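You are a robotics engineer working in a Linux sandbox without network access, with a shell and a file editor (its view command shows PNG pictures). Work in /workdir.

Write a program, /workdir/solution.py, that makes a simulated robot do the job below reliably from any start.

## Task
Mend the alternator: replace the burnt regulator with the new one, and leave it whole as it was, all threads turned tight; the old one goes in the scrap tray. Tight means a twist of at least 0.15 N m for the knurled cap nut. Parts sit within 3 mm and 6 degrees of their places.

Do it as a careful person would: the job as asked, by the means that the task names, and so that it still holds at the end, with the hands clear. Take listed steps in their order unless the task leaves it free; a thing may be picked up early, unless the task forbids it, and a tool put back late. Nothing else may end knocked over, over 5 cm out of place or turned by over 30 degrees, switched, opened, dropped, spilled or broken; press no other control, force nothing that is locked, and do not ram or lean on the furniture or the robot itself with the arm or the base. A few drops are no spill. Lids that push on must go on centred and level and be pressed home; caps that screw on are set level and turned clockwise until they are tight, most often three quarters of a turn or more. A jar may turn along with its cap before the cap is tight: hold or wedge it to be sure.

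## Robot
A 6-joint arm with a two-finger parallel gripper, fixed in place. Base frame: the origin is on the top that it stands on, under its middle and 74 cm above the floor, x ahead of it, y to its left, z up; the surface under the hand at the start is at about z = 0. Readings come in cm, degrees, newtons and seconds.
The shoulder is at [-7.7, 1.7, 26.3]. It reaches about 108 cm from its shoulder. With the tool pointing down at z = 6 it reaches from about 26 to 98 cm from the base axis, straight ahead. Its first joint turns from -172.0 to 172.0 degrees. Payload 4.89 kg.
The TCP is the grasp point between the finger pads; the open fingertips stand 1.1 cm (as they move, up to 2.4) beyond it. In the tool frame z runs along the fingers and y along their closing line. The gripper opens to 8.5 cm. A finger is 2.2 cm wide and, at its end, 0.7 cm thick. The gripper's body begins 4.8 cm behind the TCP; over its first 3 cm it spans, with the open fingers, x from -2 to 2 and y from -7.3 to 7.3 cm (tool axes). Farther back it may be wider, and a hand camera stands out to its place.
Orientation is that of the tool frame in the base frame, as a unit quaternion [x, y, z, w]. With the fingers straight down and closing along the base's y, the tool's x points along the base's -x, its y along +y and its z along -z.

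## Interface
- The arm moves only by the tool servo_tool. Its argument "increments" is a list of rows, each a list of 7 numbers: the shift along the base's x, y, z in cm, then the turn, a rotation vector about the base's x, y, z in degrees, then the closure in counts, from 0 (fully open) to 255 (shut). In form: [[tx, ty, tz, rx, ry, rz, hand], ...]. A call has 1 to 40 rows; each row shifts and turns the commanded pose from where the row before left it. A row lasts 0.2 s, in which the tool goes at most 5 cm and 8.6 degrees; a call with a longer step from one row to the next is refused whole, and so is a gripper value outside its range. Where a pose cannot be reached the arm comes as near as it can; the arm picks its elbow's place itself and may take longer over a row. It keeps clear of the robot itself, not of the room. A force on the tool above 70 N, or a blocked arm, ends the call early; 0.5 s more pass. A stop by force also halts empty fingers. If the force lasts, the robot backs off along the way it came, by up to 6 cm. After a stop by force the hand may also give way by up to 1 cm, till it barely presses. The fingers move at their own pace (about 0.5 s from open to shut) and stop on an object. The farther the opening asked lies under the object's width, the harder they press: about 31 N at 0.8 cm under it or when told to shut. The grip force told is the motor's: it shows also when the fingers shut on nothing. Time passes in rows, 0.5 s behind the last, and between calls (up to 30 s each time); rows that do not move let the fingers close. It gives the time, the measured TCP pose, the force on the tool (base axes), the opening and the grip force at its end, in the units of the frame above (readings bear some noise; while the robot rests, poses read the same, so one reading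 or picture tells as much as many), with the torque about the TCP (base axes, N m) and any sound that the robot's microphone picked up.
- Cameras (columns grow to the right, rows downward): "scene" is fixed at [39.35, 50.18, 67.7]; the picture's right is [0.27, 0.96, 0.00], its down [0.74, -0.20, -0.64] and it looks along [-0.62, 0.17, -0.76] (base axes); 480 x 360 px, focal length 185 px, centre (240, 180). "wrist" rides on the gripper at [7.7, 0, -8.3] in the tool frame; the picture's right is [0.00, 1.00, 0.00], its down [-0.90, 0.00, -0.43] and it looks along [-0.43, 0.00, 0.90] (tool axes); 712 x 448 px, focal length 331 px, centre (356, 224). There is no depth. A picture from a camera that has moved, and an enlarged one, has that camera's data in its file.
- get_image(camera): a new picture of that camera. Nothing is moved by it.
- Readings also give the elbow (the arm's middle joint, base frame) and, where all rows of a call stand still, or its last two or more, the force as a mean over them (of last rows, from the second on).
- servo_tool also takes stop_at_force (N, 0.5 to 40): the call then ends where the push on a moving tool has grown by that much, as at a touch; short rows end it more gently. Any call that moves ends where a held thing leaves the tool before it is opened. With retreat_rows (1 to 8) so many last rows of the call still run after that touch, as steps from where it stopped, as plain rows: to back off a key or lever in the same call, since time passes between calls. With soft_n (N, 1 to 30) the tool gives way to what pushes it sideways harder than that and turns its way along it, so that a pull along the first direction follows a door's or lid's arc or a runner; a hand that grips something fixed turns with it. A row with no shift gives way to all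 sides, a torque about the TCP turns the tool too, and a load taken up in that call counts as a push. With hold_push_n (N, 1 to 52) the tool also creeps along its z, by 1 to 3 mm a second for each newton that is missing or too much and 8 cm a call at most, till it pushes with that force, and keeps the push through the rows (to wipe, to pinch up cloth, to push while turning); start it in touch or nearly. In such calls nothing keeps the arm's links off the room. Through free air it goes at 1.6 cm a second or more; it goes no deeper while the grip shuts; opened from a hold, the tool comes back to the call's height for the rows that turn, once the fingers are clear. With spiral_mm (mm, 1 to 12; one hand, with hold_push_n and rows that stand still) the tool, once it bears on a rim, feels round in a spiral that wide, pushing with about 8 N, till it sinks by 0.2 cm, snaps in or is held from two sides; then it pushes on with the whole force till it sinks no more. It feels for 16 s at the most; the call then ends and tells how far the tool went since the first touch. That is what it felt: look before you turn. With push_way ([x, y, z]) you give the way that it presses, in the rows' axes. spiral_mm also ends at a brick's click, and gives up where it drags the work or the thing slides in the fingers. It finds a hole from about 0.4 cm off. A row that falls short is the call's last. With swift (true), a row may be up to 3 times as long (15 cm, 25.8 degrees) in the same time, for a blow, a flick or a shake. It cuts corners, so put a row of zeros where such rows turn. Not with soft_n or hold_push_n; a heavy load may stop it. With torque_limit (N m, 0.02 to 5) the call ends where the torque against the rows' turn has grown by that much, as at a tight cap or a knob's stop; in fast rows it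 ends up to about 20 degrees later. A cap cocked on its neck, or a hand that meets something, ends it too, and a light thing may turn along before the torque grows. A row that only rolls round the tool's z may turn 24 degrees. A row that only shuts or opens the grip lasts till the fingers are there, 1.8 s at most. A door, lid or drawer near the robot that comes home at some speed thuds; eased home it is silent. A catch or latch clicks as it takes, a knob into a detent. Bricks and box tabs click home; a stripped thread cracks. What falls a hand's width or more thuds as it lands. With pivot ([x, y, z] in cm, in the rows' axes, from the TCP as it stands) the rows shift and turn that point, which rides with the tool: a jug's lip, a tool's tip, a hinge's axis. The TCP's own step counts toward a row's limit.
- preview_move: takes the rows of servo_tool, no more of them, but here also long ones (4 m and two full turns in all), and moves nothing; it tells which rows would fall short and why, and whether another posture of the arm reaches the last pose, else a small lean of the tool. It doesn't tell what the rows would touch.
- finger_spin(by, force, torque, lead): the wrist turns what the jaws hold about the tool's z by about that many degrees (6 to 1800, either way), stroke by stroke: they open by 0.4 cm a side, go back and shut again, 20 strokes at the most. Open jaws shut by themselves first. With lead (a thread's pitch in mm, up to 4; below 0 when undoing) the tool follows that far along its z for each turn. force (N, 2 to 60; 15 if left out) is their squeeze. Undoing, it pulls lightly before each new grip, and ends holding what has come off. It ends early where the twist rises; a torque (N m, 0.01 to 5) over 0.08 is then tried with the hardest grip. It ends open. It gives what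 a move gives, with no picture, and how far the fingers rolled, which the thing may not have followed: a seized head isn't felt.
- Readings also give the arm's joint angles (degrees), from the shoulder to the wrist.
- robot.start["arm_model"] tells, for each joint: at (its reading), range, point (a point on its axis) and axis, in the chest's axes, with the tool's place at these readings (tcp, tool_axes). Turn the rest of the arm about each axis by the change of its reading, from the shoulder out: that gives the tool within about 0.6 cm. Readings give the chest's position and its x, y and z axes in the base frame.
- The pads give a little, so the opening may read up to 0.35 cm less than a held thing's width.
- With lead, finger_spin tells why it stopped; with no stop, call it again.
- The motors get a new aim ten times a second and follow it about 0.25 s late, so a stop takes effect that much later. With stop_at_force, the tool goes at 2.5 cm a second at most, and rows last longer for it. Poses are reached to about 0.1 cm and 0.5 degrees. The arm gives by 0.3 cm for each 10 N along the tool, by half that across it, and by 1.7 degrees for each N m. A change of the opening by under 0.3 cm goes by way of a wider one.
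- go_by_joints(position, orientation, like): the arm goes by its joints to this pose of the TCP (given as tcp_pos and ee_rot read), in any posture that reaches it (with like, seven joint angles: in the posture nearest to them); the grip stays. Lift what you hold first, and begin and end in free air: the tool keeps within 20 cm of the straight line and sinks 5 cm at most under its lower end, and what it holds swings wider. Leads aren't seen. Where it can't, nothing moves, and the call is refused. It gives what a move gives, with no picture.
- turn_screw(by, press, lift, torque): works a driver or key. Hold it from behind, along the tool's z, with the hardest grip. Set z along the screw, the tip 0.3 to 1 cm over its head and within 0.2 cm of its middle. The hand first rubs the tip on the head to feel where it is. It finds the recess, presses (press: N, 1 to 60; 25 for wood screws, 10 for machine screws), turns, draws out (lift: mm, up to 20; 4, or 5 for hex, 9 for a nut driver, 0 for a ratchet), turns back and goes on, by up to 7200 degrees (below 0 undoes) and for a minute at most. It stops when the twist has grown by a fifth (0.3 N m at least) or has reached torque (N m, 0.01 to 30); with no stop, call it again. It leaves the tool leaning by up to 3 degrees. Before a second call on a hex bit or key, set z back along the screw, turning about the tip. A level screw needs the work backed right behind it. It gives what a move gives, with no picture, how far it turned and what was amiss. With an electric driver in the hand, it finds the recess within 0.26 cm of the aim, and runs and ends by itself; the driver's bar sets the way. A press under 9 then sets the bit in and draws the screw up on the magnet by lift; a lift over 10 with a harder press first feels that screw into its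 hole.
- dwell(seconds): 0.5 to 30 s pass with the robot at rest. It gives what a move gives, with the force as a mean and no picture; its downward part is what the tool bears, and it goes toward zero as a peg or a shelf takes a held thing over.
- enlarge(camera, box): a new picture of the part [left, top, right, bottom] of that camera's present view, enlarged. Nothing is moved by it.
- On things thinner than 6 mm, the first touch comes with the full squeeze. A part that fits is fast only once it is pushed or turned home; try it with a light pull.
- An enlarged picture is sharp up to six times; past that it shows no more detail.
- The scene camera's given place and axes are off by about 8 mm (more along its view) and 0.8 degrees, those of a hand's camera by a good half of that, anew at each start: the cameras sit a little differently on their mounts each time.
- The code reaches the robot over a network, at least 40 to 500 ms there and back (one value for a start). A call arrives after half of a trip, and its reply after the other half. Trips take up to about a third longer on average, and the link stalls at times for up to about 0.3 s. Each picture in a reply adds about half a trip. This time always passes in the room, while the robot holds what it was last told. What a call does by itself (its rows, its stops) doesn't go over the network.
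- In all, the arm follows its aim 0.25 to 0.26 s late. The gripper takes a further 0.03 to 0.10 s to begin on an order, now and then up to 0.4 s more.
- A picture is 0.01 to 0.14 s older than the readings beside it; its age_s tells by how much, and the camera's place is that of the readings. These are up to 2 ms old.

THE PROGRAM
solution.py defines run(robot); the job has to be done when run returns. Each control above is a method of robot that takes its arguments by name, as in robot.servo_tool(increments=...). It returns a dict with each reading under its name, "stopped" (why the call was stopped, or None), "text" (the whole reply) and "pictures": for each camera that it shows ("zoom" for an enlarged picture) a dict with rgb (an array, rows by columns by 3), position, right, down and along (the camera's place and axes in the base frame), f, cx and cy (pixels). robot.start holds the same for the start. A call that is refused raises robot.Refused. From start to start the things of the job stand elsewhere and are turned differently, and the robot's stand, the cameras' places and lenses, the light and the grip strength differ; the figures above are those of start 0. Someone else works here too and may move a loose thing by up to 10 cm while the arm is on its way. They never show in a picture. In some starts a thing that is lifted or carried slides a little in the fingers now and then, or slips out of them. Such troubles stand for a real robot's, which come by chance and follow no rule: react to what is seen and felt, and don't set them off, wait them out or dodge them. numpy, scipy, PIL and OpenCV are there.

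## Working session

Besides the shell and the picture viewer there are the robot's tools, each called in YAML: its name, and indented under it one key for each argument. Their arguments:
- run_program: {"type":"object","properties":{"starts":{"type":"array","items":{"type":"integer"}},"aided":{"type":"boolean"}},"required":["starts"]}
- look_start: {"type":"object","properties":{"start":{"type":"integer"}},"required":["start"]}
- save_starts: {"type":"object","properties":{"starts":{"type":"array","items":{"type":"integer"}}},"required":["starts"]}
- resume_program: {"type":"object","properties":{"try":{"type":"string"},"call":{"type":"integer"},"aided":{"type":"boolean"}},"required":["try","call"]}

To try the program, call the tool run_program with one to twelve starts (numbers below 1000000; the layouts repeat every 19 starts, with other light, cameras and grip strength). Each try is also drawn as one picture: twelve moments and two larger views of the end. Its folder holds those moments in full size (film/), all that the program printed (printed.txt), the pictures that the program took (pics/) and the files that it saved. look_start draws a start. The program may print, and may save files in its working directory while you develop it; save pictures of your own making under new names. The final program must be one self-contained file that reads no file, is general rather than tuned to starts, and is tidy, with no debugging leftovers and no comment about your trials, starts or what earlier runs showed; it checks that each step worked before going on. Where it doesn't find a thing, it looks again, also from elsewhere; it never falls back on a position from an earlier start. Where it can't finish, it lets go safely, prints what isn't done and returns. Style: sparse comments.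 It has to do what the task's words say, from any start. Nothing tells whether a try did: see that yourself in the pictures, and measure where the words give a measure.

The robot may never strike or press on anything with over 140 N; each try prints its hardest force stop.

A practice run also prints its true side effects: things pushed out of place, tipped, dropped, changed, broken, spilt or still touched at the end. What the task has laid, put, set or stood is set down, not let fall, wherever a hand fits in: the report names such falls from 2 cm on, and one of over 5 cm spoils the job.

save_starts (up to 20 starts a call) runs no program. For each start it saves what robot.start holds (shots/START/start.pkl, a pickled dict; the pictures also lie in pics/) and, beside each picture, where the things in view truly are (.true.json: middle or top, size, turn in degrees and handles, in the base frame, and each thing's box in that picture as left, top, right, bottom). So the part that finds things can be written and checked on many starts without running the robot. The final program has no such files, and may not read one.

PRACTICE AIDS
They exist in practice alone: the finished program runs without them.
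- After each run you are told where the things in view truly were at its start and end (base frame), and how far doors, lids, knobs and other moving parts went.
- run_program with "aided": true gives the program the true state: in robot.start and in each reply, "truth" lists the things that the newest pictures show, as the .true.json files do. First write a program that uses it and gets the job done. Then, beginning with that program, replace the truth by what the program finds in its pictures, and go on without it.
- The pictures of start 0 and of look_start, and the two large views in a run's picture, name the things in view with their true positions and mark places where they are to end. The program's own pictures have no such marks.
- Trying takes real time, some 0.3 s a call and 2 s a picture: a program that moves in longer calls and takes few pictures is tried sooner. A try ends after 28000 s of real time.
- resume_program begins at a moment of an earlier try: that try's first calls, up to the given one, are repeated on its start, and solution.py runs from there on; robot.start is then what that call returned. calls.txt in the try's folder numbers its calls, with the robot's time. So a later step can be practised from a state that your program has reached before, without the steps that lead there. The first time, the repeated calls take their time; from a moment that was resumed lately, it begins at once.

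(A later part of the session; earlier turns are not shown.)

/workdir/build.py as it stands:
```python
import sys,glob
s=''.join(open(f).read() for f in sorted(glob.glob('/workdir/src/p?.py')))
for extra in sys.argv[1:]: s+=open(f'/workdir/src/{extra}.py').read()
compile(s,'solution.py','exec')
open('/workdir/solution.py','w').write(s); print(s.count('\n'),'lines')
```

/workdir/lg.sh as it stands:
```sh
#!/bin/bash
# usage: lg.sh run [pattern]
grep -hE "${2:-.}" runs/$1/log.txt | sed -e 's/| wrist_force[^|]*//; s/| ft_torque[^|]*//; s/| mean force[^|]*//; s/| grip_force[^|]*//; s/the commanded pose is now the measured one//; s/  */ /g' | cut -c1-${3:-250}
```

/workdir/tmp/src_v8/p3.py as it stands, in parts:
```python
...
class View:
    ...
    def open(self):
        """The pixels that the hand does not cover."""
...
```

```bash
cd /workdir && for s in 263 264 274; do echo == $s; grep -n "looking again" runs/038_start$s/log.txt | cut -d: -f1 | while read n; do sed -n "$((n-2)),$((n+6))p" runs/038_start$s/log.txt | sed -e 's/| wrist_force[^|]*//; s/| ft_torque[^|]*//; s/| mean force[^|]*//; s/| grip_force[^|]*//; s/the commanded pose is now the measured one//; s/  */ /g' | cut -c1-200; echo ..; done; done; ./lg.sh 038_start275 . 200 | grep -v finger_spin | sed -n '/done: taking off the cover/,/done: fitting the cover/p'
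```

```text
== 263
 428.2 v18 hold cap nut [-0.05 0.02 0.08] r[ 0.2 -0.2 0.1] w 2.16 [0.91] at [ 4.18 0.08 15.09] r[ 0.5 -0.1 39.5] T[ 4.22 0.09 16. ] y33 t0
 433.9 > servo_tool {} tcp_pos: [8.47, -57.37, 7.77] | gripper_width: 0.01 | stopped in row 12: the held thing left the tool; 
 437.2 PRINT a part slipped out of the fingers; looking again
 443.1 v19 sight cap nut True [ 5.28 -14.99 0. ] r[ 0. 0. -29.7] [0.98] T[ 5.34 -15.01 0.8 ] y-31 t0
 465.0 v22 examine cap nut [ 5.3 -15. 0.8] True [ 5.29 -14.99 0. ] r[ 0. -0. -131.4] c [ 5.29 -14.99 0.8 ] [0.97, 0.97, 0.57, 0.52, 0.42, 0.51, 0.41, 0.41] T[ 5.34 -15.01 0.8 ] y-31 t0
 473.7 v23 sight cap nut True [ 5.3 -14.99 0. ] r[ 0. -0. -131.4] [1.0] T[ 5.34 -15.01 0.8 ] y-31 t0
 480.0 v24 hold cap nut [ 0.08 0. -0.02] r[-0.2 0.3 -0.2] w 2.17 [0.95] at [ 5.34 -15.01 0. ] r[ -0.3 -0.7 -131.4] T[ 5.34 -15.01 0.8 ] y-31 t0
 488.0 v25 hold cap nut [ 0.07 -0. -0.02] r[-0.2 0.3 -0.2] w 2.17 [0.97, 0.97] at [ 5.47 -15.05 3.47] r[ 0.1 0. -150. ] T[ 5.44 -15.01 4.3 ] y-50 t0
 493.3 lower left 0.01 off [ 0. -0.06 0.01] r[ 0. 0.1 -0. ] F [-0.7, 0.2, 0.9] touch True
..
== 264
 647.4 v45 hold cap nut [ 0.04 -0.01 0.07] r[ 0.2 0.1 -0.1] w 2.19 [0.96] at [-15.6 -8.95 0.02] r[ 0.1 -0.1 0.7] T[-15.56 -8.94 0.8 ] y4 t0
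 653.1 > servo_tool {} tcp_pos: [16.73, 47.52, 19.8] | gripper_width: 0.0 | heard: thud | stopped in row 13: the held thing left the tool; 
 656.4 PRINT a part slipped out of the fingers; looking again
 662.6 v46 sight cap nut False [-4.51 -0.23 11. ] r[ 0. 0. 29.7] [0.14] T[-14.5 1.06 0.8 ] y22 t0
 662.6 v47 sight cap nut False [-4.51 -0.23 11. ] r[ 0. 0. 29.7] [0.16, 1.0] T[-14.5 1.06 0.8 ] y22 t0
 668.8 v49 sight cap nut False [-4.51 -0.23 11. ] r[ 0. 0. 29.7] [0.22] T[-14.5 1.06 0.8 ] y22 t0
 668.8 v50 sight cap nut True [-14.51 0.99 -0. ] r[ 0. 0. -89.8] [0.24, 0.84] T[-14.5 1.06 0.8 ] y22 t0
 687.5 v53 examine cap nut [-14.5 1. 0.8] True [-14.53 1.03 0. ] r[ 0. 0. 171.3] c [-14.53 1.03 0.8 ] [1.0, 1.0, 0.59, 0.35, 0.57, 0.35, 0.48, 0.57] T[-14.5 1.06 0.8 ] y22 t0
 695.0 v54 sight cap nut True [-14.54 1.02 0. ] r[ 0. 0. 171.3] [0.99] T[-14.5 1.06 0.8 ] y22 t0
..
== 274
 215.5 > finger_spin {'by': -1800, 'lead': -1.0, 'force': 30} tcp_pos: [47.78, -16.49, 17.97] | gripper_width: 2.22 | fingers rolled: -360.0 | strokes: 3 | stopped: it has come off its thread and is s
 245.3 v17 hold cap nut [0.05 0.02 0.03] r[-0. -0.4 0.2] w 2.22 [0.96] at [-4.22 -0.03 15.29] r[ 0.1 0.1 -130.3] T[-4.19 0.01 16. ] y54 t1
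 255.2 PRINT a part slipped out of the fingers; looking again
 262.0 v18 sight cap nut False [ -5.42 -15.13 0. ] r[ -0. -0. -180.] [0.0] T[ -9.44 -25.88 0.8 ] y7 t0
 262.0 v19 sight cap nut False [ -5.42 -15.13 0. ] r[ -0. -0. -180.] [0.0] T[ -9.44 -25.88 0.8 ] y7 t0
 273.1 v21 sight cap nut False [ -5.42 -15.13 0. ] r[ -0. -0. -180.] [0.0] T[ -9.44 -25.88 0.8 ] y7 t0
 273.1 v22 sight cap nut True [ -9.44 -25.94 -0. ] r[ 0. 0. -0.1] [0.0, 0.8] T[ -9.44 -25.88 0.8 ] y7 t0
 296.3 v25 examine cap nut [ -9.4 -25.9 0.8] True [ -9.46 -25.84 0. ] r[ 0. -0. 75.6] c [ -9.46 -25.84 0.8 ] [0.98, 0.98, 0.57, 0.48, 0.67, 0.36, 0.45, 0.34] T[ -9.44 -25.88 0.8 ] y7 t0
 309.9 v26 sight cap nut True [ -9.46 -25.85 0. ] r[ 0. -0. 75.6] [0.95] T[ -9.44 -25.88 0.8 ] y7 t0
..
 568.1 v37 hold cover [-0.06 0.01 -0.09] r[ 0.2 -0.1 0.2] w 2.4 [0.97] at [-0. -0.1 11.05] r[-0.5 -0.1 0. ] T[ 0.01 -0.1 13.7 ] y0 t0
 578.6 > servo_tool {} tcp_pos: [69.91, -34.81, 10.68] | gripper_width: 0.0 | heard: thud | stopped in row 12: the held thing left the tool; 
 581.6 PRINT a part slipped out of the fingers; looking again
 588.4 v38 sight cover False [ 17.95 -21.41 0. ] r[0. 0. 0.] [0.1, 0.0] T[ 24.57 -21.64 2.7 ] y-20 t0
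 588.4 v39 sight cover False [ 17.95 -21.41 0. ] r[0. 0. 0.] [0.08, 0.0, 0.96, 0.86, 0.26, 0.27] T[ 24.57 -21.64 2.7 ] y-20 t0
 607.8 v43 examine cover [ 17.9 -21.4 1.6] True [ 24.56 -21.61 0. ] r[ 0. -0. -23.2] c [ 24.56 -21.61 1.55] [0.1, 0.85, 0.84, 0.72, 0.84, 0.71, 0.84, 0.69] T[ 24.57 -21.64 2.7 ] y-20 t0
 628.1 v44 sight cover True [ 24.6 -21.64 0. ] r[ 0. -0. -20.4] [0.95] T[ 24.57 -21.64 2.7 ] y-20 t0
 634.7 v45 hold cover [0.08 0. 0.02] r[ 0. -0.1 -0.4] w 2.4 [0.92] at [ 24.59 -21.61 0.03] r[ -0. -0. -20.] T[ 24.57 -21.64 2.7 ] y-20 t0
 650.4 v46 hold cover [0.08 0.01 0.01] r[ 0.1 -0.2 -0.5] w 2.4 [0.94, 0.92] at [ 18.03 -21.5 3.57] r[ -0.1 -0.1 -29.9] T[ 18.07 -21.43 6.2 ] y-30 t0
..
 508.5 PRINT done: taking off the cover
 512.9 v26 sight burnt regulator True [-0.03 -2.9 11. ] r[ 0. 0. -0.1] [0.97, 0.78] T[ 0.01 -2.59 12.1 ] y0 t0
 519.4 v27 sight burnt regulator True [-0.01 -2.86 11. ] r[ 0. 0. -0.1] [0.8, 0.67] T[ 0.01 -2.59 12.1 ] y0 t0
 526.2 v28 hold burnt regulator [-0.13 -0.01 0.03] r[0. 0.2 0.2] w 4.42 [0.66] at [-0.06 -2.91 11. ] r[ 0.1 -0.1 -0.1] T[-0.09 -2.59 12.1 ] y0 t0
 535.8 v29 sight scrap tray True [29.45 -2.67 0. ] r[ 0. 0. -10.8] [0.48, 0.06, 0.98, 0.96, 0.06] T[29.41 -2.79 1.4 ] y-11 t0
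 540.8 v30 hold burnt regulator [-0.13 -0.01 0.03] r[0. 0.2 0.1] w 4.42 [0.91, 0.92] at [29.34 -2.69 3.96] r[-0.1 0. 19.2] T[29.21 -2.39 5.1 ] y19 t0
 546.4 lower left -0.01 off [-0.07 0.05 -0.01] r[-0. 0. 0.] F [0.4, -0.5, 0.5] touch True
 552.2 v31 sight burnt regulator True [29.34 -2.61 0.4 ] r[ 0. 0. 19.2] [0.87, 0.74] T[29.31 -2.39 1.5 ] y19 t0
 555.8 v32 sight scrap tray True [29.41 -2.68 0. ] r[ 0. 0. -10.7] [0.98, 0.12] T[29.41 -2.79 1.4 ] y-11 t0
 555.8 PRINT done: putting the burnt regulator in the scrap tray
 560.2 v33 sight new regulator True [13.98 -5.84 0. ] r[ 0. 0. 69.9] [0.92, 0.79] T[13.71 -5.79 1.1 ] y70 t0
 560.2 pinch flaw 2.4 up [0. 0. 1.] lean 18
 565.5 v34 sight new regulator True [13.97 -5.88 0. ] r[ 0. 0. 69.9] [0.91, 0.78] T[13.71 -5.79 1.1 ] y70 t0
 570.7 v35 hold new regulator [ 0.01 -0.01 -0.02] r[0.1 0. 0. ] w 4.41 [0.89] at [13.98 -5.86 0.01] r[ 0. 0. 69.8] T[13.71 -5.69 1.1 ] y70 t0
 575.5 v36 hold new regulator [ 0.01 -0.01 -0.02] r[0.1 0. 0. ] w 4.41 [0.94, 0.94] at [15.01 -5.51 3.61] r[-0.1 0.2 60.1] T[14.81 -5.29 4.7 ] y60 t0
 581.0 lower left 0.02 off [-0.07 -0.09 0.02] r[0.1 0.1 0.1] F [0.7, -0.7, 0.3] touch True
 587.1 v37 sight new regulator True [15.05 -5.58 0. ] r[ 0. 0. 60.2] [0.91, 0.8] T[14.81 -5.39 1.1 ] y60 t0
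 592.0 v38 sight new regulator True [15.06 -5.57 0. ] r[ 0. 0. 60.1] [0.94, 0.82] T[14.81 -5.39 1.1 ] y60 t0
 598.0 v39 hold new regulator [ 0.12 -0.02 0.01] r[0.2 0.1 0.2] w 4.4 [0.9] at [14.96 -5.61 0.01] r[-0. 0.5 59.9] T[14.71 -5.39 1.1 ] y60 t0
 608.7 v40 hold new regulator [ 0.12 -0.01 0.01] r[0.2 0.1 0.2] w 4.4 [0.92, 0.91] at [ 0.08 -2.89 14.06] r[-0.2 -0. -0.1] T[ 0.11 -2.59 15.1 ] y0 t0
 615.8 lower left 0.02 off [ 0.05 -0.01 0.02] r[-0.2 0.1 -0.1] F [-0.2, 0.0, 0.4] touch True
 621.4 v41 sight new regulator True [ 0.04 -2.91 11. ] r[0. 0. 0.] [0.95, 0.86] T[ 0.01 -2.59 12.1 ] y0 t0
 621.4 PRINT done: fitting the new regulator
 625.7 v42 sight cover True [ -6.79 -18.82 0. ] r[ 0. 0. -31.7] [0.76] T[ -6.79 -18.89 2.7 ] y-31 t0
 632.0 v43 sight cover True [ -6.79 -18.87 0. ] r[ 0. 0. -31.7] [0.93] T[ -6.79 -18.89 2.7 ] y-31 t0
 636.7 v44 hold cover [ 0.05 -0.01 0.06] r[ 0.2 -0.2 -0.1] w 2.42 [0.82] at [ -6.81 -18.89 0. ] r[ 0. -0.1 -31.6] T[ -6.79 -18.89 2.7 ] y-31 t0
 648.6 v45 hold cover [ 0.11 -0. -0.01] r[ 0.3 -0. -1.4] w 2.42 [0.88, 0.94] at [-0.02 0.1 16.06] r[0.2 0.2 1.2] T[ 0.01 0.11 18.7 ] y0 t0
 658.7 lower left 0.07 off [ 0.04 -0.1 0.08] r[-0.3 0.1 0.2] F [-0.6, 0.4, 0.5] touch True
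 664.7 v46 sight cover True [ 0.07 -0.05 11. ] r[ 0. 0. -0.8] [1.0] T[ 0.01 -0.09 13.7 ] y-1 t0
 664.7 PRINT done: fitting the cover
```

```bash
cd /workdir && python3 build.py && rm -rf tmp/src_v9 && cp -r src tmp/src_v9 && cp solution.py tmp/solution_039.py && grep -c "DEV\|INJECT\|truth" solution.py
```

```text
1627 lines
0
```

run_program:
  starts: [500,501,502,503,504,505,506,507,508,509,510,511]

```text
start 500: the program ran to its end; ended at 1081 s after 331 calls; force stops 0; side effects: none; picture: runs/039_start500/film.png
truly, at the start (base frame, cm): regulator middle [50.1, -27.5, 1.1], turned -144.0 degrees; alternator cover middle [37.0, -21.5, 13.7], turned 0.0 degrees; knurled cap nut middle [32.8, -21.5, 14.9], turned 0.0 degrees; knurled cap nut middle [41.2, -21.5, 14.9], turned 0.0 degrees; alt scrap top [56.6, -15.8, 0.4], turned -33.0 degrees; leaflet middle [59.5, 12.6, 13.3], turned 6.0 degrees; scrap tray middle [56.6, -15.8, 1.4], turned -33.0 degrees
truly, at the end (base frame, cm): alternator cover middle [37.0, -21.4, 13.7], turned 0.0 degrees; knurled cap nut middle [32.8, -21.5, 14.9], turned -9.0 degrees; knurled cap nut middle [41.2, -21.5, 14.9], turned -174.0 degrees; burnt regulator middle [56.6, -15.5, 1.5], turned -3.0 degrees; alt scrap top [56.6, -15.8, 0.4], turned -33.0 degrees; scrap tray middle [56.6, -15.8, 1.4], turned -33.0 degrees; leaflet middle [59.5, 12.6, 13.3], turned 6.0 degrees
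done: finding the things
done: taking off the cap nuts
done: taking off the cover
done: putting the burnt regulator in the scrap tray
done: fitting the new regulator
done: fitting the cover
done: tightening the cap nuts
done: checking the scrap tray

start 501: the program ran to its end; ended at 1024 s after 315 calls; force stops 0; side effects: none; picture: runs/039_start501/film.png
truly, at the start (base frame, cm): regulator middle [64.4, -34.0, 1.1], turned -32.0 degrees; alternator cover middle [53.4, -20.2, 13.7], turned -45.0 degrees; knurled cap nut middle [50.4, -17.2, 14.9], turned -45.0 degrees; knurled cap nut middle [56.4, -23.1, 14.9], turned -45.0 degrees; alt scrap top [60.3, -46.5, 0.4], turned -98.0 degrees
truly, at the end (base frame, cm): burnt regulator middle [60.6, -46.3, 1.5], turned -69.0 degrees; alt scrap top [60.3, -46.5, 0.4], turned -98.0 degrees; scrap tray middle [60.3, -46.5, 1.4], turned -98.0 degrees; leaflet middle [88.1, -19.7, 13.3], turned -64.0 degrees
done: finding the things
done: taking off the cap nuts
done: taking off the cover
done: putting the burnt regulator in the scrap tray
done: fitting the new regulator
done: fitting the cover
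done: tightening the cap nuts
done: checking the scrap tray

start 502: the program ran to its end; ended at 1191 s after 312 calls; force stops 0; side effects: none; picture: runs/039_start502/film.png
truly, at the start (base frame, cm): regulator middle [38.7, -21.8, 1.1], turned 19.0 degrees; alternator cover middle [52.0, -16.5, 13.7], turned 0.0 degrees; knurled cap nut middle [47.8, -16.5, 14.9], turned 0.0 degrees; knurled cap nut middle [56.2, -16.5, 14.9], turned 0.0 degrees; alt scrap top [76.4, -20.3, 0.4], turned 24.0 degrees
truly, at the end (base frame, cm): alternator cover middle [52.0, -16.5, 13.7], turned 0.0 degrees; knurled cap nut middle [47.8, -16.5, 14.9], turned 24.0 degrees; knurled cap nut middle [56.2, -16.5, 14.9], turned 63.0 degrees; burnt regulator middle [76.4, -19.9, 1.5], turned -6.0 degrees; alt scrap top [76.4, -20.3, 0.4], turned 24.0 degrees; scrap tray middle [76.4, -20.3, 1.4], turned 24.0 degrees; leaflet middle [75.1, 9.9, 13.3], turned 0.0 degrees
done: finding the things
done: taking off the cap nuts
done: taking off the cover
done: putting the burnt regulator in the scrap tray
done: fitting the new regulator
done: fitting the cover
done: tightening the cap nuts
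done: checking the scrap tray

start 503: the program ran to its end; ended at 1158 s after 334 calls; force stops 0; side effects: none; picture: runs/039_start503/film.png
truly, at the start (base frame, cm): regulator middle [17.3, 65.7, 1.1], turned 160.0 degrees; alternator cover middle [11.5, 52.0, 13.7], turned 90.0 degrees; knurled cap nut middle [11.5, 47.8, 14.9], turned 90.0 degrees; knurled cap nut middle [11.5, 56.2, 14.9], turned 90.0 degrees; alt scrap top [14.3, 81.4, 0.4], turned 79.0 degrees; work gloves middle [-29.4, 36.2, 1.3], turned 82.0 degrees; leaflet middle [-13.0, 82.4, 13.3], turned 74.0 degrees
truly, at the end (base frame, cm): alternator cover middle [11.5, 52.1, 13.7], turned 91.0 degrees; knurled cap nut middle [11.5, 47.8, 14.9], turned 123.0 degrees; knurled cap nut middle [11.5, 56.2, 14.9], turned -117.0 degrees; burnt regulator middle [13.8, 81.3, 1.5], turned 109.0 degrees; alt scrap top [14.3, 81.4, 0.4], turned 79.0 degrees; scrap tray middle [14.3, 81.4, 1.4], turned 79.0 degrees; leaflet middle [-13.0, 82.4, 13.3], turned 74.0 degrees
done: finding the things
done: taking off the cap nuts
done: taking off the cover
done: putting the burnt regulator in the scrap tray
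done: fitting the new regulator
done: fitting the cover
done: tightening the cap nuts
done: checking the scrap tray

start 504: the program ran to its end; ended at 1090 s after 301 calls; force stops 0; side effects: none; picture: runs/039_start504/film.png
truly, at the start (base frame, cm): regulator middle [13.5, 72.0, 1.1], turned 152.0 degrees; alternator cover middle [11.5, 47.0, 13.7], turned 90.0 degrees; knurled cap nut middle [11.5, 42.8, 14.9], turned 90.0 degrees; knurled cap nut middle [11.5, 51.2, 14.9], turned 90.0 degrees; alt scrap top [24.3, 69.6, 0.4], turned 82.0 degrees
truly, at the end (base frame, cm): alternator cover middle [11.5, 47.1, 13.7], turned 89.0 degrees; knurled cap nut middle [11.5, 42.8, 14.9], turned 115.0 degrees; knurled cap nut middle [11.5, 51.2, 14.9], turned -151.0 degrees; burnt regulator middle [24.0, 69.8, 1.5], turned 52.0 degrees; alt scrap top [24.3, 69.6, 0.4], turned 82.0 degrees; scrap tray middle [24.3, 69.6, 1.4], turned 82.0 degrees
done: finding the things
done: taking off the cap nuts
done: taking off the cover
done: putting the burnt regulator in the scrap tray
done: fitting the new regulator
done: fitting the cover
done: tightening the cap nuts
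done: checking the scrap tray

start 505: the program ran to its end; ended at 1093 s after 327 calls; force stops 0; side effects: none; picture: runs/039_start505/film.png
truly, at the start (base frame, cm): regulator middle [53.2, -21.5, 1.1], turned -81.0 degrees; alternator cover middle [37.0, -21.5, 13.7], turned 0.0 degrees; knurled cap nut middle [32.8, -21.5, 14.9], turned 0.0 degrees; knurled cap nut middle [41.2, -21.5, 14.9], turned 0.0 degrees; alt scrap top [68.1, -20.3, 0.4], turned -17.0 degrees; leaflet middle [65.5, 4.9, 13.3], turned -8.0 degrees
truly, at the end (base frame, cm): alternator cover middle [37.0, -21.5, 13.7], turned -1.0 degrees; knurled cap nut middle [32.8, -21.5, 14.9], turned -6.0 degrees; knurled cap nut middle [41.2, -21.5, 14.9], turned 160.0 degrees; burnt regulator middle [68.0, -20.0, 1.5], turned 13.0 degrees; alt scrap top [68.1, -20.3, 0.4], turned -17.0 degrees; scrap tray middle [68.1, -20.3, 1.4], turned -17.0 degrees; leaflet middle [65.5, 4.9, 13.3], turned -8.0 degrees
done: finding the things
done: taking off the cap nuts
done: taking off the cover
done: putting the burnt regulator in the scrap tray
done: fitting the new regulator
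done: fitting the cover
done: tightening the cap nuts
done: checking the scrap tray

start 506: the program ran to its end; ended at 1103 s after 327 calls; force stops 0; side effects: none; picture: runs/039_start506/film.png
truly, at the start (base frame, cm): regulator middle [53.5, 29.3, 1.1], turned -73.0 degrees; alternator cover middle [41.4, 18.0, 13.7], turned 45.0 degrees; knurled cap nut middle [38.4, 15.1, 14.9], turned 45.0 degrees; knurled cap nut middle [44.3, 21.0, 14.9], turned 45.0 degrees; alt scrap top [68.3, 37.0, 0.4], turned 83.0 degrees
truly, at the end (base frame, cm): alternator cover middle [41.3, 18.0, 13.7], turned 44.0 degrees; knurled cap nut middle [38.4, 15.1, 14.9], turned 71.0 degrees; knurled cap nut middle [44.3, 21.0, 14.9], turned 26.0 degrees; burnt regulator middle [67.9, 37.1, 1.5], turned 53.0 degrees; alt scrap top [68.3, 37.0, 0.4], turned 83.0 degrees; scrap tray middle [68.3, 37.0, 1.4], turned 83.0 degrees; leaflet middle [43.1, 63.3, 13.3], turned 36.0 degrees
done: finding the things
done: taking off the cap nuts
done: taking off the cover
done: putting the burnt regulator in the scrap tray
done: fitting the new regulator
done: fitting the cover
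done: tightening the cap nuts
done: checking the scrap tray

start 507: the program ran to its end; ended at 1061 s after 304 calls; force stops 0; side effects: none; picture: runs/039_start507/film.png
truly, at the start (base frame, cm): regulator middle [23.6, 56.6, 1.1], turned -57.0 degrees; alternator cover middle [11.5, 47.0, 13.7], turned 90.0 degrees; knurled cap nut middle [11.5, 51.2, 14.9], turned 90.0 degrees; alt scrap top [9.4, 70.6, 0.4], turned 109.0 degrees
truly, at the end (base frame, cm): alternator cover middle [11.5, 47.0, 13.7], turned 90.0 degrees; knurled cap nut middle [11.5, 42.8, 14.9], turned 110.0 degrees; knurled cap nut middle [11.5, 51.2, 14.9], turned -174.0 degrees; burnt regulator middle [8.9, 70.6, 1.5], turned 79.0 degrees; alt scrap top [9.4, 70.6, 0.4], turned 109.0 degrees; scrap tray middle [9.4, 70.6, 1.4], turned 109.0 degrees; leaflet middle [-21.0, 76.1, 13.3], turned 77.0 degrees
done: finding the things
done: taking off the cap nuts
done: taking off the cover
done: putting the burnt regulator in the scrap tray
done: fitting the new regulator
done: fitting the cover
done: tightening the cap nuts
done: checking the scrap tray

start 508: the program ran to its end; ended at 1160 s after 311 calls; force stops 0; side effects: none; picture: runs/039_start508/film.png
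truly, at the start (base frame, cm): regulator middle [61.7, -36.5, 1.1], turned -156.0 degrees; alternator cover middle [37.0, -21.5, 13.7], turned 0.0 degrees; knurled cap nut middle [32.8, -21.5, 14.9], turned 0.0 degrees; knurled cap nut middle [41.2, -21.5, 14.9], turned 0.0 degrees; alt scrap top [60.3, -13.7, 0.4], turned -4.0 degrees; leaflet middle [60.0, 10.3, 13.3], turned 1.0 degrees
truly, at the end (base frame, cm): alternator cover middle [37.0, -21.6, 13.7], turned -1.0 degrees; knurled cap nut middle [32.8, -21.5, 14.9], turned -8.0 degrees; knurled cap nut middle [41.2, -21.5, 14.9], turned 155.0 degrees; burnt regulator middle [60.2, -13.4, 1.5], turned 26.0 degrees; alt scrap top [60.3, -13.7, 0.4], turned -4.0 degrees; scrap tray middle [60.3, -13.7, 1.4], turned -4.0 degrees; leaflet middle [60.0, 10.3, 13.3], turned 1.0 degrees
done: finding the things
done: taking off the cap nuts
done: taking off the cover
done: putting the burnt regulator in the scrap tray
done: fitting the new regulator
done: fitting the cover
done: tightening the cap nuts
done: checking the scrap tray

start 509: the program ran to its end; ended at 1049 s after 325 calls; force stops 0; side effects: none; picture: runs/039_start509/film.png
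truly, at the start (base frame, cm): regulator middle [19.1, 61.1, 1.1], turned -20.0 degrees; alternator cover middle [11.5, 47.0, 13.7], turned 90.0 degrees; knurled cap nut middle [11.5, 42.8, 14.9], turned 90.0 degrees; knurled cap nut middle [11.5, 51.2, 14.9], turned 90.0 degrees; alt scrap top [8.0, 65.3, 0.4], turned 64.0 degrees
truly, at the end (base frame, cm): alternator cover middle [11.5, 47.1, 13.7], turned 89.0 degrees; knurled cap nut middle [11.5, 42.8, 14.9], turned 110.0 degrees; knurled cap nut middle [11.5, 51.2, 14.9], turned -113.0 degrees; burnt regulator middle [7.6, 65.3, 1.5], turned 94.0 degrees; alt scrap top [8.0, 65.3, 0.4], turned 64.0 degrees; scrap tray middle [8.0, 65.3, 1.4], turned 64.0 degrees; leaflet middle [-14.5, 83.1, 13.3], turned 78.0 degrees
done: finding the things
done: taking off the cap nuts
done: taking off the cover
done: putting the burnt regulator in the scrap tray
done: fitting the new regulator
done: fitting the cover
done: tightening the cap nuts
done: checking the scrap tray

start 510: the program ran to its end; ended at 1195 s after 323 calls; force stops 0; side effects: none; picture: runs/039_start510/film.png
truly, at the start (base frame, cm): regulator middle [18.0, -63.8, 1.1], turned -141.0 degrees; alternator cover middle [23.5, -52.0, 13.7], turned -90.0 degrees; knurled cap nut middle [23.5, -47.8, 14.9], turned -90.0 degrees; knurled cap nut middle [23.5, -56.2, 14.9], turned -90.0 degrees; alt scrap top [7.7, -73.2, 0.4], turned -79.0 degrees
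truly, at the end (base frame, cm): alternator cover middle [23.5, -52.0, 13.7], turned -91.0 degrees; knurled cap nut middle [23.5, -56.2, 14.9], turned 156.0 degrees; burnt regulator middle [7.3, -73.1, 1.5], turned 71.0 degrees; alt scrap top [7.7, -73.2, 0.4], turned -79.0 degrees; scrap tray middle [7.7, -73.2, 1.4], turned -79.0 degrees; leaflet middle [45.4, -77.1, 13.3], turned -92.0 degrees
done: finding the things
done: taking off the cap nuts
done: taking off the cover
done: putting the burnt regulator in the scrap tray
done: fitting the new regulator
done: fitting the cover
done: tightening the cap nuts
done: checking the scrap tray

start 511: the program ran to its end; ended at 1064 s after 314 calls; force stops 0; side effects: none; picture: runs/039_start511/film.png
truly, at the start (base frame, cm): regulator middle [30.8, 60.5, 1.1], turned -30.0 degrees; alternator cover middle [16.5, 52.0, 13.7], turned 90.0 degrees; knurled cap nut middle [16.5, 47.8, 14.9], turned 90.0 degrees; knurled cap nut middle [16.5, 56.2, 14.9], turned 90.0 degrees; alt scrap top [16.2, 76.2, 0.4], turned 6.0 degrees
truly, at the end (base frame, cm): alternator cover middle [16.5, 52.0, 13.7], turned 89.0 degrees; knurled cap nut middle [16.5, 47.8, 14.9], turned 112.0 degrees; knurled cap nut middle [16.5, 56.2, 14.9], turned -175.0 degrees; burnt regulator middle [16.0, 75.9, 1.5], turned 156.0 degrees; alt scrap top [16.2, 76.2, 0.4], turned 6.0 degrees; scrap tray middle [16.2, 76.2, 1.4], turned 6.0 degrees; leaflet middle [-14.4, 76.5, 13.3], turned 82.0 degrees
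done: finding the things
done: taking off the cap nuts
done: taking off the cover
done: putting the burnt regulator in the scrap tray
done: fitting the new regulator
done: fitting the cover
done: tightening the cap nuts
done: checking the scrap tray
```

```bash
cd /workdir && cat > verify.py <<'E'
import sys,glob,json,os,cv2,numpy as np
def blue(im):
    b,g,r=[im[...,k].astype(float) for k in range(3)]
    return ((b>1.4*r)&(b>1.15*g)&(b-r>15)).mean()
tiles=[]; run=sys.argv[1]
for d in sorted(glob.glob(f'runs/{run}_*')):
    calls=[l.split()[-1] for l in open(d+'/calls.txt') if l[0].isdigit()]
    ims=[cv2.imread(p) for p in sorted(glob.glob(d+'/pics/*_zoom.png'))]
    assert calls.count('enlarge')==len(ims)
    after=sorted({calls[:i].count('enlarge') for i,c in enumerate(calls) if c=='finger_spin'})
    row=[]
    for n in [[n for n,im in enumerate(ims) if blue(im)>0.03][-1]]+after[-2:]:
        im=cv2.resize(ims[n],(300,189),interpolation=cv2.INTER_AREA)
        cv2.putText(im,f'{d.split("start")[1]}',(3,14),0,0.5,(0,255,255),1); row.append(im)
    tiles.append(np.hstack(row))
if len(tiles)%2: tiles.append(tiles[0]*0)
cv2.imwrite(f'tmp/verify_{run}.png',np.vstack([np.hstack(tiles[i:i+2]) for i in range(0,len(tiles),2)]))
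E
python3 verify.py 039
```

```text
(no output)
```

View /workdir/tmp/verify_039.png

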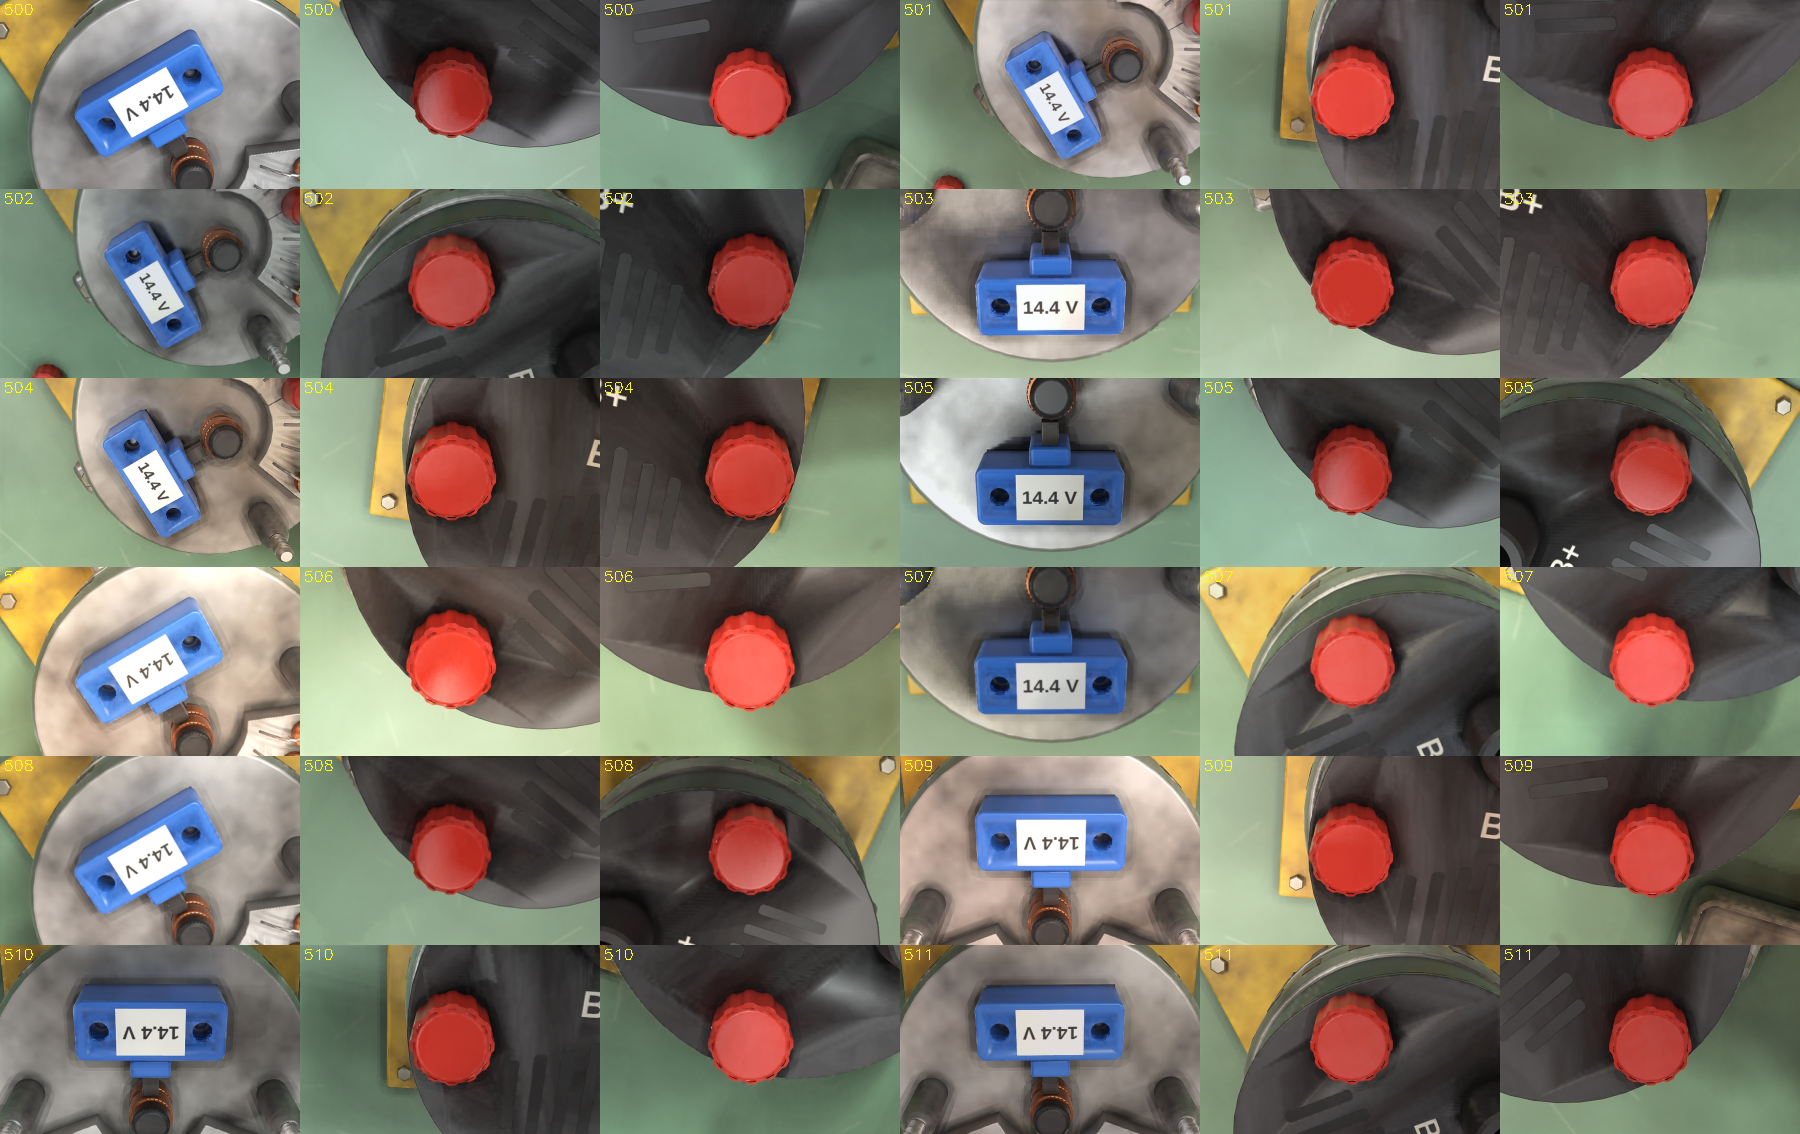

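View /workdir/runs/039_start501/film.png

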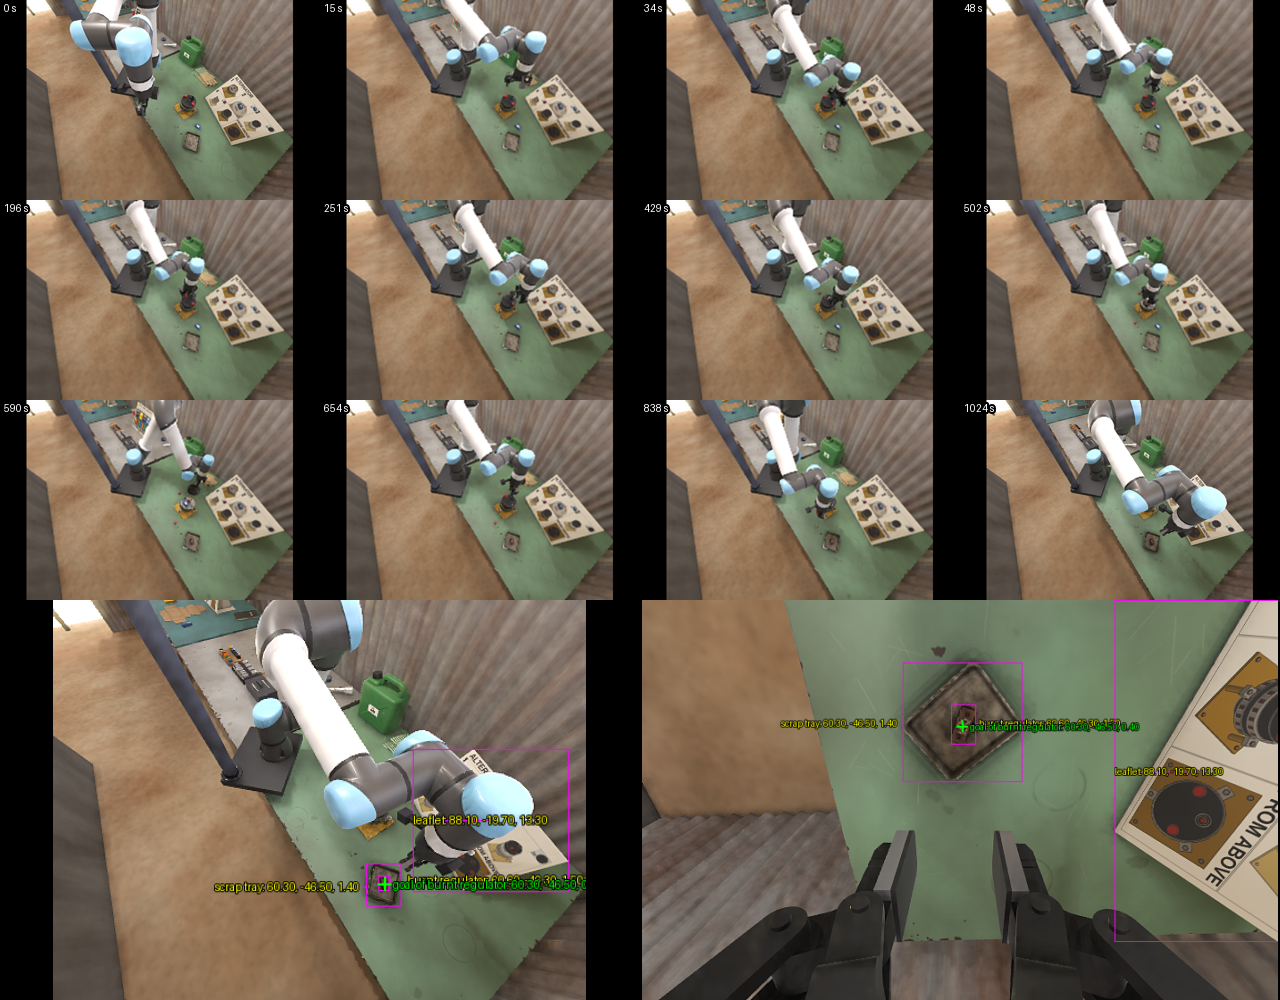

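run_program:
  starts: [512,513,514,515,516,517,518,40317,77123,251906,613482,904771]

```text
start 512: the program ran to its end; ended at 1075 s after 309 calls; force stops 0; side effects: none; picture: runs/040_start512/film.png
truly, at the start (base frame, cm): regulator middle [24.3, 70.3, 1.1], turned -46.0 degrees; alternator cover middle [16.5, 47.0, 13.7], turned 90.0 degrees; knurled cap nut middle [16.5, 42.8, 14.9], turned 90.0 degrees; knurled cap nut middle [16.5, 51.2, 14.9], turned 90.0 degrees; alt scrap top [11.8, 64.7, 0.4], turned -127.0 degrees
truly, at the end (base frame, cm): alternator cover middle [16.5, 47.0, 13.7], turned 90.0 degrees; knurled cap nut middle [16.5, 42.8, 14.9], turned 113.0 degrees; knurled cap nut middle [16.5, 51.2, 14.9], turned -145.0 degrees; burnt regulator middle [11.5, 64.8, 1.5], turned 84.0 degrees; alt scrap top [11.8, 64.7, 0.4], turned -127.0 degrees; scrap tray middle [11.8, 64.7, 1.4], turned -127.0 degrees; leaflet middle [-13.0, 77.2, 13.3], turned 88.0 degrees
done: finding the things
done: taking off the cap nuts
done: taking off the cover
done: putting the burnt regulator in the scrap tray
done: fitting the new regulator
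done: fitting the cover
done: tightening the cap nuts
done: checking the scrap tray

start 513: the program ran to its end; ended at 1202 s after 399 calls; force stops 0; side effects: none; picture: runs/040_start513/film.png
truly, at the start (base frame, cm): regulator middle [32.4, 59.9, 1.1], turned 71.0 degrees; alternator cover middle [21.5, 52.0, 13.7], turned 90.0 degrees; knurled cap nut middle [21.5, 47.8, 14.9], turned 90.0 degrees; knurled cap nut middle [21.5, 56.2, 14.9], turned 90.0 degrees; alt scrap top [23.9, 83.6, 0.4], turned 69.0 degrees
truly, at the end (base frame, cm): alternator cover middle [21.5, 52.0, 13.7], turned 89.0 degrees; knurled cap nut middle [21.5, 47.8, 14.9], turned 142.0 degrees; burnt regulator middle [23.5, 83.5, 1.5], turned 99.0 degrees; alt scrap top [23.9, 83.6, 0.4], turned 69.0 degrees; scrap tray middle [23.9, 83.6, 1.4], turned 69.0 degrees; leaflet middle [1.9, 86.7, 13.3], turned 99.0 degrees
done: finding the things
done: taking off the cap nuts
done: taking off the cover
done: putting the burnt regulator in the scrap tray
a part slipped out of the fingers; looking again
a part slipped out of the fingers; looking again
done: fitting the new regulator
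done: fitting the cover
done: tightening the cap nuts
done: checking the scrap tray

start 514: the program ran to its end; ended at 1077 s after 313 calls; force stops 0; side effects: none; picture: runs/040_start514/film.png
truly, at the start (base frame, cm): regulator middle [45.2, 34.3, 1.1], turned 27.0 degrees; alternator cover middle [37.8, 21.6, 13.7], turned 45.0 degrees; knurled cap nut middle [34.9, 18.6, 14.9], turned 45.0 degrees; knurled cap nut middle [40.8, 24.5, 14.9], turned 45.0 degrees; alt scrap top [67.1, 33.1, 0.4], turned 55.0 degrees
truly, at the end (base frame, cm): alternator cover middle [37.8, 21.7, 13.7], turned 45.0 degrees; knurled cap nut middle [34.9, 18.6, 14.9], turned 44.0 degrees; knurled cap nut middle [40.8, 24.5, 14.9], turned 173.0 degrees; burnt regulator middle [66.9, 33.4, 1.5], turned 24.0 degrees; alt scrap top [67.1, 33.1, 0.4], turned 55.0 degrees; scrap tray middle [67.1, 33.1, 1.4], turned 55.0 degrees
done: finding the things
done: taking off the cap nuts
done: taking off the cover
done: putting the burnt regulator in the scrap tray
done: fitting the new regulator
done: fitting the cover
done: tightening the cap nuts
done: checking the scrap tray

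start 515: the program ran to its end; ended at 1074 s after 311 calls; force stops 0; side effects: none; picture: runs/040_start515/film.png
truly, at the start (base frame, cm): regulator middle [8.4, 68.4, 1.1], turned 48.0 degrees; alternator cover middle [16.5, 52.0, 13.7], turned 90.0 degrees; knurled cap nut middle [16.5, 47.8, 14.9], turned 90.0 degrees; knurled cap nut middle [16.5, 56.2, 14.9], turned 90.0 degrees; alt scrap top [20.0, 75.8, 0.4], turned 157.0 degrees; scrap tray middle [20.0, 75.8, 1.4], turned 157.0 degrees
truly, at the end (base frame, cm): alternator cover middle [16.5, 52.0, 13.7], turned 90.0 degrees; knurled cap nut middle [16.5, 47.8, 14.9], turned 107.0 degrees; knurled cap nut middle [16.5, 56.2, 14.9], turned 9.0 degrees; burnt regulator middle [19.8, 75.7, 1.5], turned 127.0 degrees; alt scrap top [20.0, 75.8, 0.4], turned 157.0 degrees; scrap tray middle [20.0, 75.8, 1.4], turned 157.0 degrees; leaflet middle [-14.9, 81.9, 13.3], turned 93.0 degrees
done: finding the things
done: taking off the cap nuts
done: taking off the cover
done: putting the burnt regulator in the scrap tray
done: fitting the new regulator
done: fitting the cover
done: tightening the cap nuts
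done: checking the scrap tray

start 516: the program ran to its end; ended at 1103 s after 309 calls; force stops 0; side effects: none; picture: runs/040_start516/film.png
truly, at the start (base frame, cm): regulator middle [13.2, 61.4, 1.1], turned 52.0 degrees; alternator cover middle [16.5, 47.0, 13.7], turned 90.0 degrees; knurled cap nut middle [16.5, 42.8, 14.9], turned 90.0 degrees; knurled cap nut middle [16.5, 51.2, 14.9], turned 90.0 degrees; alt scrap top [27.4, 73.1, 0.4], turned 59.0 degrees; leaflet middle [-10.9, 79.8, 13.3], turned 79.0 degrees
truly, at the end (base frame, cm): burnt regulator middle [26.9, 73.1, 1.5], turned 89.0 degrees; alt scrap top [27.4, 73.1, 0.4], turned 59.0 degrees; scrap tray middle [27.4, 73.1, 1.4], turned 59.0 degrees; leaflet middle [-10.9, 79.8, 13.3], turned 79.0 degrees
done: finding the things
done: taking off the cap nuts
done: taking off the cover
done: putting the burnt regulator in the scrap tray
done: fitting the new regulator
done: fitting the cover
done: tightening the cap nuts
done: checking the scrap tray

start 517: the program ran to its end; ended at 1118 s after 344 calls; force stops 0; side effects: none; picture: runs/040_start517/film.png
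truly, at the start (base frame, cm): regulator middle [26.6, -65.3, 1.1], turned -154.0 degrees; alternator cover middle [23.5, -52.0, 13.7], turned -90.0 degrees; knurled cap nut middle [23.5, -47.8, 14.9], turned -90.0 degrees; knurled cap nut middle [23.5, -56.2, 14.9], turned -90.0 degrees; alt scrap top [13.5, -81.2, 0.4], turned -78.0 degrees
truly, at the end (base frame, cm): alternator cover middle [23.6, -52.1, 13.7], turned -90.0 degrees; knurled cap nut middle [23.5, -47.8, 14.9], turned 16.0 degrees; knurled cap nut middle [23.5, -56.2, 14.9], turned -149.0 degrees; burnt regulator middle [13.9, -81.3, 1.5], turned -108.0 degrees; alt scrap top [13.5, -81.2, 0.4], turned -78.0 degrees; scrap tray middle [13.5, -81.2, 1.4], turned -78.0 degrees
done: finding the things
a part slipped out of the fingers; looking again
done: taking off the cap nuts
done: taking off the cover
done: putting the burnt regulator in the scrap tray
done: fitting the new regulator
done: fitting the cover
done: tightening the cap nuts
done: checking the scrap tray

start 518: the program ran to its end; ended at 1504 s after 613 calls; force stops 0; side effects: none; picture: runs/040_start518/film.png
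truly, at the start (base frame, cm): regulator middle [35.2, 74.8, 1.1], turned -155.0 degrees; alternator cover middle [21.5, 52.0, 13.7], turned 90.0 degrees; knurled cap nut middle [21.5, 47.8, 14.9], turned 90.0 degrees; knurled cap nut middle [21.5, 56.2, 14.9], turned 90.0 degrees; alt scrap top [23.6, 77.2, 0.4], turned 74.0 degrees
truly, at the end (base frame, cm): alternator cover middle [21.5, 52.0, 13.7], turned 90.0 degrees; knurled cap nut middle [21.5, 56.2, 14.9], turned -141.0 degrees; burnt regulator middle [23.3, 77.2, 1.5], turned 104.0 degrees; alt scrap top [23.6, 77.2, 0.4], turned 74.0 degrees; scrap tray middle [23.6, 77.2, 1.4], turned 74.0 degrees; leaflet middle [0.3, 78.3, 13.3], turned 90.0 degrees
done: finding the things
done: taking off the cap nuts
done: taking off the cover
done: putting the burnt regulator in the scrap tray
a part slipped out of the fingers; looking again
a part slipped out of the fingers; looking again
the fingers met something on their way to the new regulator; looking again
done: fitting the new regulator
done: fitting the cover
done: tightening the cap nuts
done: checking the scrap tray

start 40317: the program ran to its end; ended at 1110 s after 369 calls; force stops 0; side effects: none; picture: runs/040_start40317/film.png
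truly, at the start (base frame, cm): regulator middle [24.3, 70.3, 1.1], turned -46.0 degrees; alternator cover middle [16.5, 47.0, 13.7], turned 90.0 degrees; knurled cap nut middle [16.5, 42.8, 14.9], turned 90.0 degrees; knurled cap nut middle [16.5, 51.2, 14.9], turned 90.0 degrees; alt scrap top [11.8, 64.7, 0.4], turned -127.0 degrees
truly, at the end (base frame, cm): alternator cover middle [16.5, 46.9, 13.7], turned 89.0 degrees; knurled cap nut middle [16.5, 42.8, 14.9], turned 107.0 degrees; knurled cap nut middle [16.5, 51.2, 14.9], turned -177.0 degrees; burnt regulator middle [11.4, 64.7, 1.5], turned 84.0 degrees; alt scrap top [11.8, 64.7, 0.4], turned -127.0 degrees; scrap tray middle [11.8, 64.7, 1.4], turned -127.0 degrees; leaflet middle [-13.0, 77.2, 13.3], turned 88.0 degrees
done: finding the things
done: taking off the cap nuts
done: taking off the cover
a part slipped out of the fingers; looking again
a part slipped out of the fingers; looking again
done: putting the burnt regulator in the scrap tray
done: fitting the new regulator
done: fitting the cover
done: tightening the cap nuts
done: checking the scrap tray

start 77123: the program ran to its end; ended at 1096 s after 304 calls; force stops 0; side effects: none; picture: runs/040_start77123/film.png
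truly, at the start (base frame, cm): regulator middle [8.4, 68.4, 1.1], turned 48.0 degrees; alternator cover middle [16.5, 52.0, 13.7], turned 90.0 degrees; knurled cap nut middle [16.5, 47.8, 14.9], turned 90.0 degrees; knurled cap nut middle [16.5, 56.2, 14.9], turned 90.0 degrees; alt scrap top [20.0, 75.8, 0.4], turned 157.0 degrees
truly, at the end (base frame, cm): alternator cover middle [16.5, 52.0, 13.7], turned 89.0 degrees; knurled cap nut middle [16.5, 56.2, 14.9], turned 154.0 degrees; burnt regulator middle [19.8, 75.7, 1.5], turned 127.0 degrees; alt scrap top [20.0, 75.8, 0.4], turned 157.0 degrees; scrap tray middle [20.0, 75.8, 1.4], turned 157.0 degrees; leaflet middle [-14.9, 81.9, 13.3], turned 93.0 degrees
done: finding the things
done: taking off the cap nuts
done: taking off the cover
done: putting the burnt regulator in the scrap tray
done: fitting the new regulator
done: fitting the cover
done: tightening the cap nuts
done: checking the scrap tray

start 251906: the program ran to its end; ended at 1062 s after 313 calls; force stops 0; side effects: none; picture: runs/040_start251906/film.png
truly, at the start (base frame, cm): regulator middle [26.7, -65.2, 1.1], turned -154.0 degrees; alternator cover middle [23.5, -52.0, 13.7], turned -90.0 degrees; knurled cap nut middle [23.5, -47.8, 14.9], turned -90.0 degrees; knurled cap nut middle [23.5, -56.2, 14.9], turned -90.0 degrees; alt scrap top [13.6, -81.2, 0.4], turned -78.0 degrees
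truly, at the end (base frame, cm): alternator cover middle [23.5, -52.0, 13.7], turned -91.0 degrees; knurled cap nut middle [23.5, -47.8, 14.9], turned -37.0 degrees; knurled cap nut middle [23.5, -56.2, 14.9], turned 156.0 degrees; burnt regulator middle [13.8, -81.3, 1.5], turned -108.0 degrees; alt scrap top [13.6, -81.2, 0.4], turned -78.0 degrees; scrap tray middle [13.6, -81.2, 1.4], turned -78.0 degrees
done: finding the things
done: taking off the cap nuts
done: taking off the cover
done: putting the burnt regulator in the scrap tray
done: fitting the new regulator
done: fitting the cover
done: tightening the cap nuts
done: checking the scrap tray

start 613482: the program ran to its end; ended at 1061 s after 315 calls; force stops 0; side effects: none; picture: runs/040_start613482/film.png
truly, at the start (base frame, cm): regulator middle [13.5, 72.0, 1.1], turned 152.0 degrees; alternator cover middle [11.5, 47.0, 13.7], turned 90.0 degrees; knurled cap nut middle [11.5, 42.8, 14.9], turned 90.0 degrees; knurled cap nut middle [11.5, 51.2, 14.9], turned 90.0 degrees; alt scrap top [24.3, 69.6, 0.4], turned 82.0 degrees; leaflet middle [-18.9, 79.9, 13.3], turned 79.0 degrees; work gloves middle [-29.4, 31.2, 1.3], turned 82.0 degrees
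truly, at the end (base frame, cm): burnt regulator middle [23.9, 69.5, 1.5], turned 112.0 degrees; alt scrap top [24.3, 69.6, 0.4], turned 82.0 degrees; scrap tray middle [24.3, 69.6, 1.4], turned 82.0 degrees
done: finding the things
done: taking off the cap nuts
done: taking off the cover
done: putting the burnt regulator in the scrap tray
done: fitting the new regulator
done: fitting the cover
done: tightening the cap nuts
done: checking the scrap tray

start 904771: the program ran to its end; ended at 1097 s after 321 calls; force stops 0; side effects: none; picture: runs/040_start904771/film.png
truly, at the start (base frame, cm): regulator middle [13.5, 72.0, 1.1], turned 152.0 degrees; alternator cover middle [11.5, 47.0, 13.7], turned 90.0 degrees; knurled cap nut middle [11.5, 42.8, 14.9], turned 90.0 degrees; knurled cap nut middle [11.5, 51.2, 14.9], turned 90.0 degrees; alt scrap top [24.3, 69.6, 0.4], turned 82.0 degrees
truly, at the end (base frame, cm): alternator cover middle [11.5, 46.9, 13.7], turned 89.0 degrees; knurled cap nut middle [11.5, 42.8, 14.9], turned 107.0 degrees; knurled cap nut middle [11.5, 51.2, 14.9], turned -114.0 degrees; burnt regulator middle [23.9, 69.6, 1.5], turned 113.0 degrees; alt scrap top [24.3, 69.6, 0.4], turned 82.0 degrees; scrap tray middle [24.3, 69.6, 1.4], turned 82.0 degrees
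done: finding the things
done: taking off the cap nuts
done: taking off the cover
done: putting the burnt regulator in the scrap tray
done: fitting the new regulator
done: fitting the cover
done: tightening the cap nuts
done: checking the scrap tray
```

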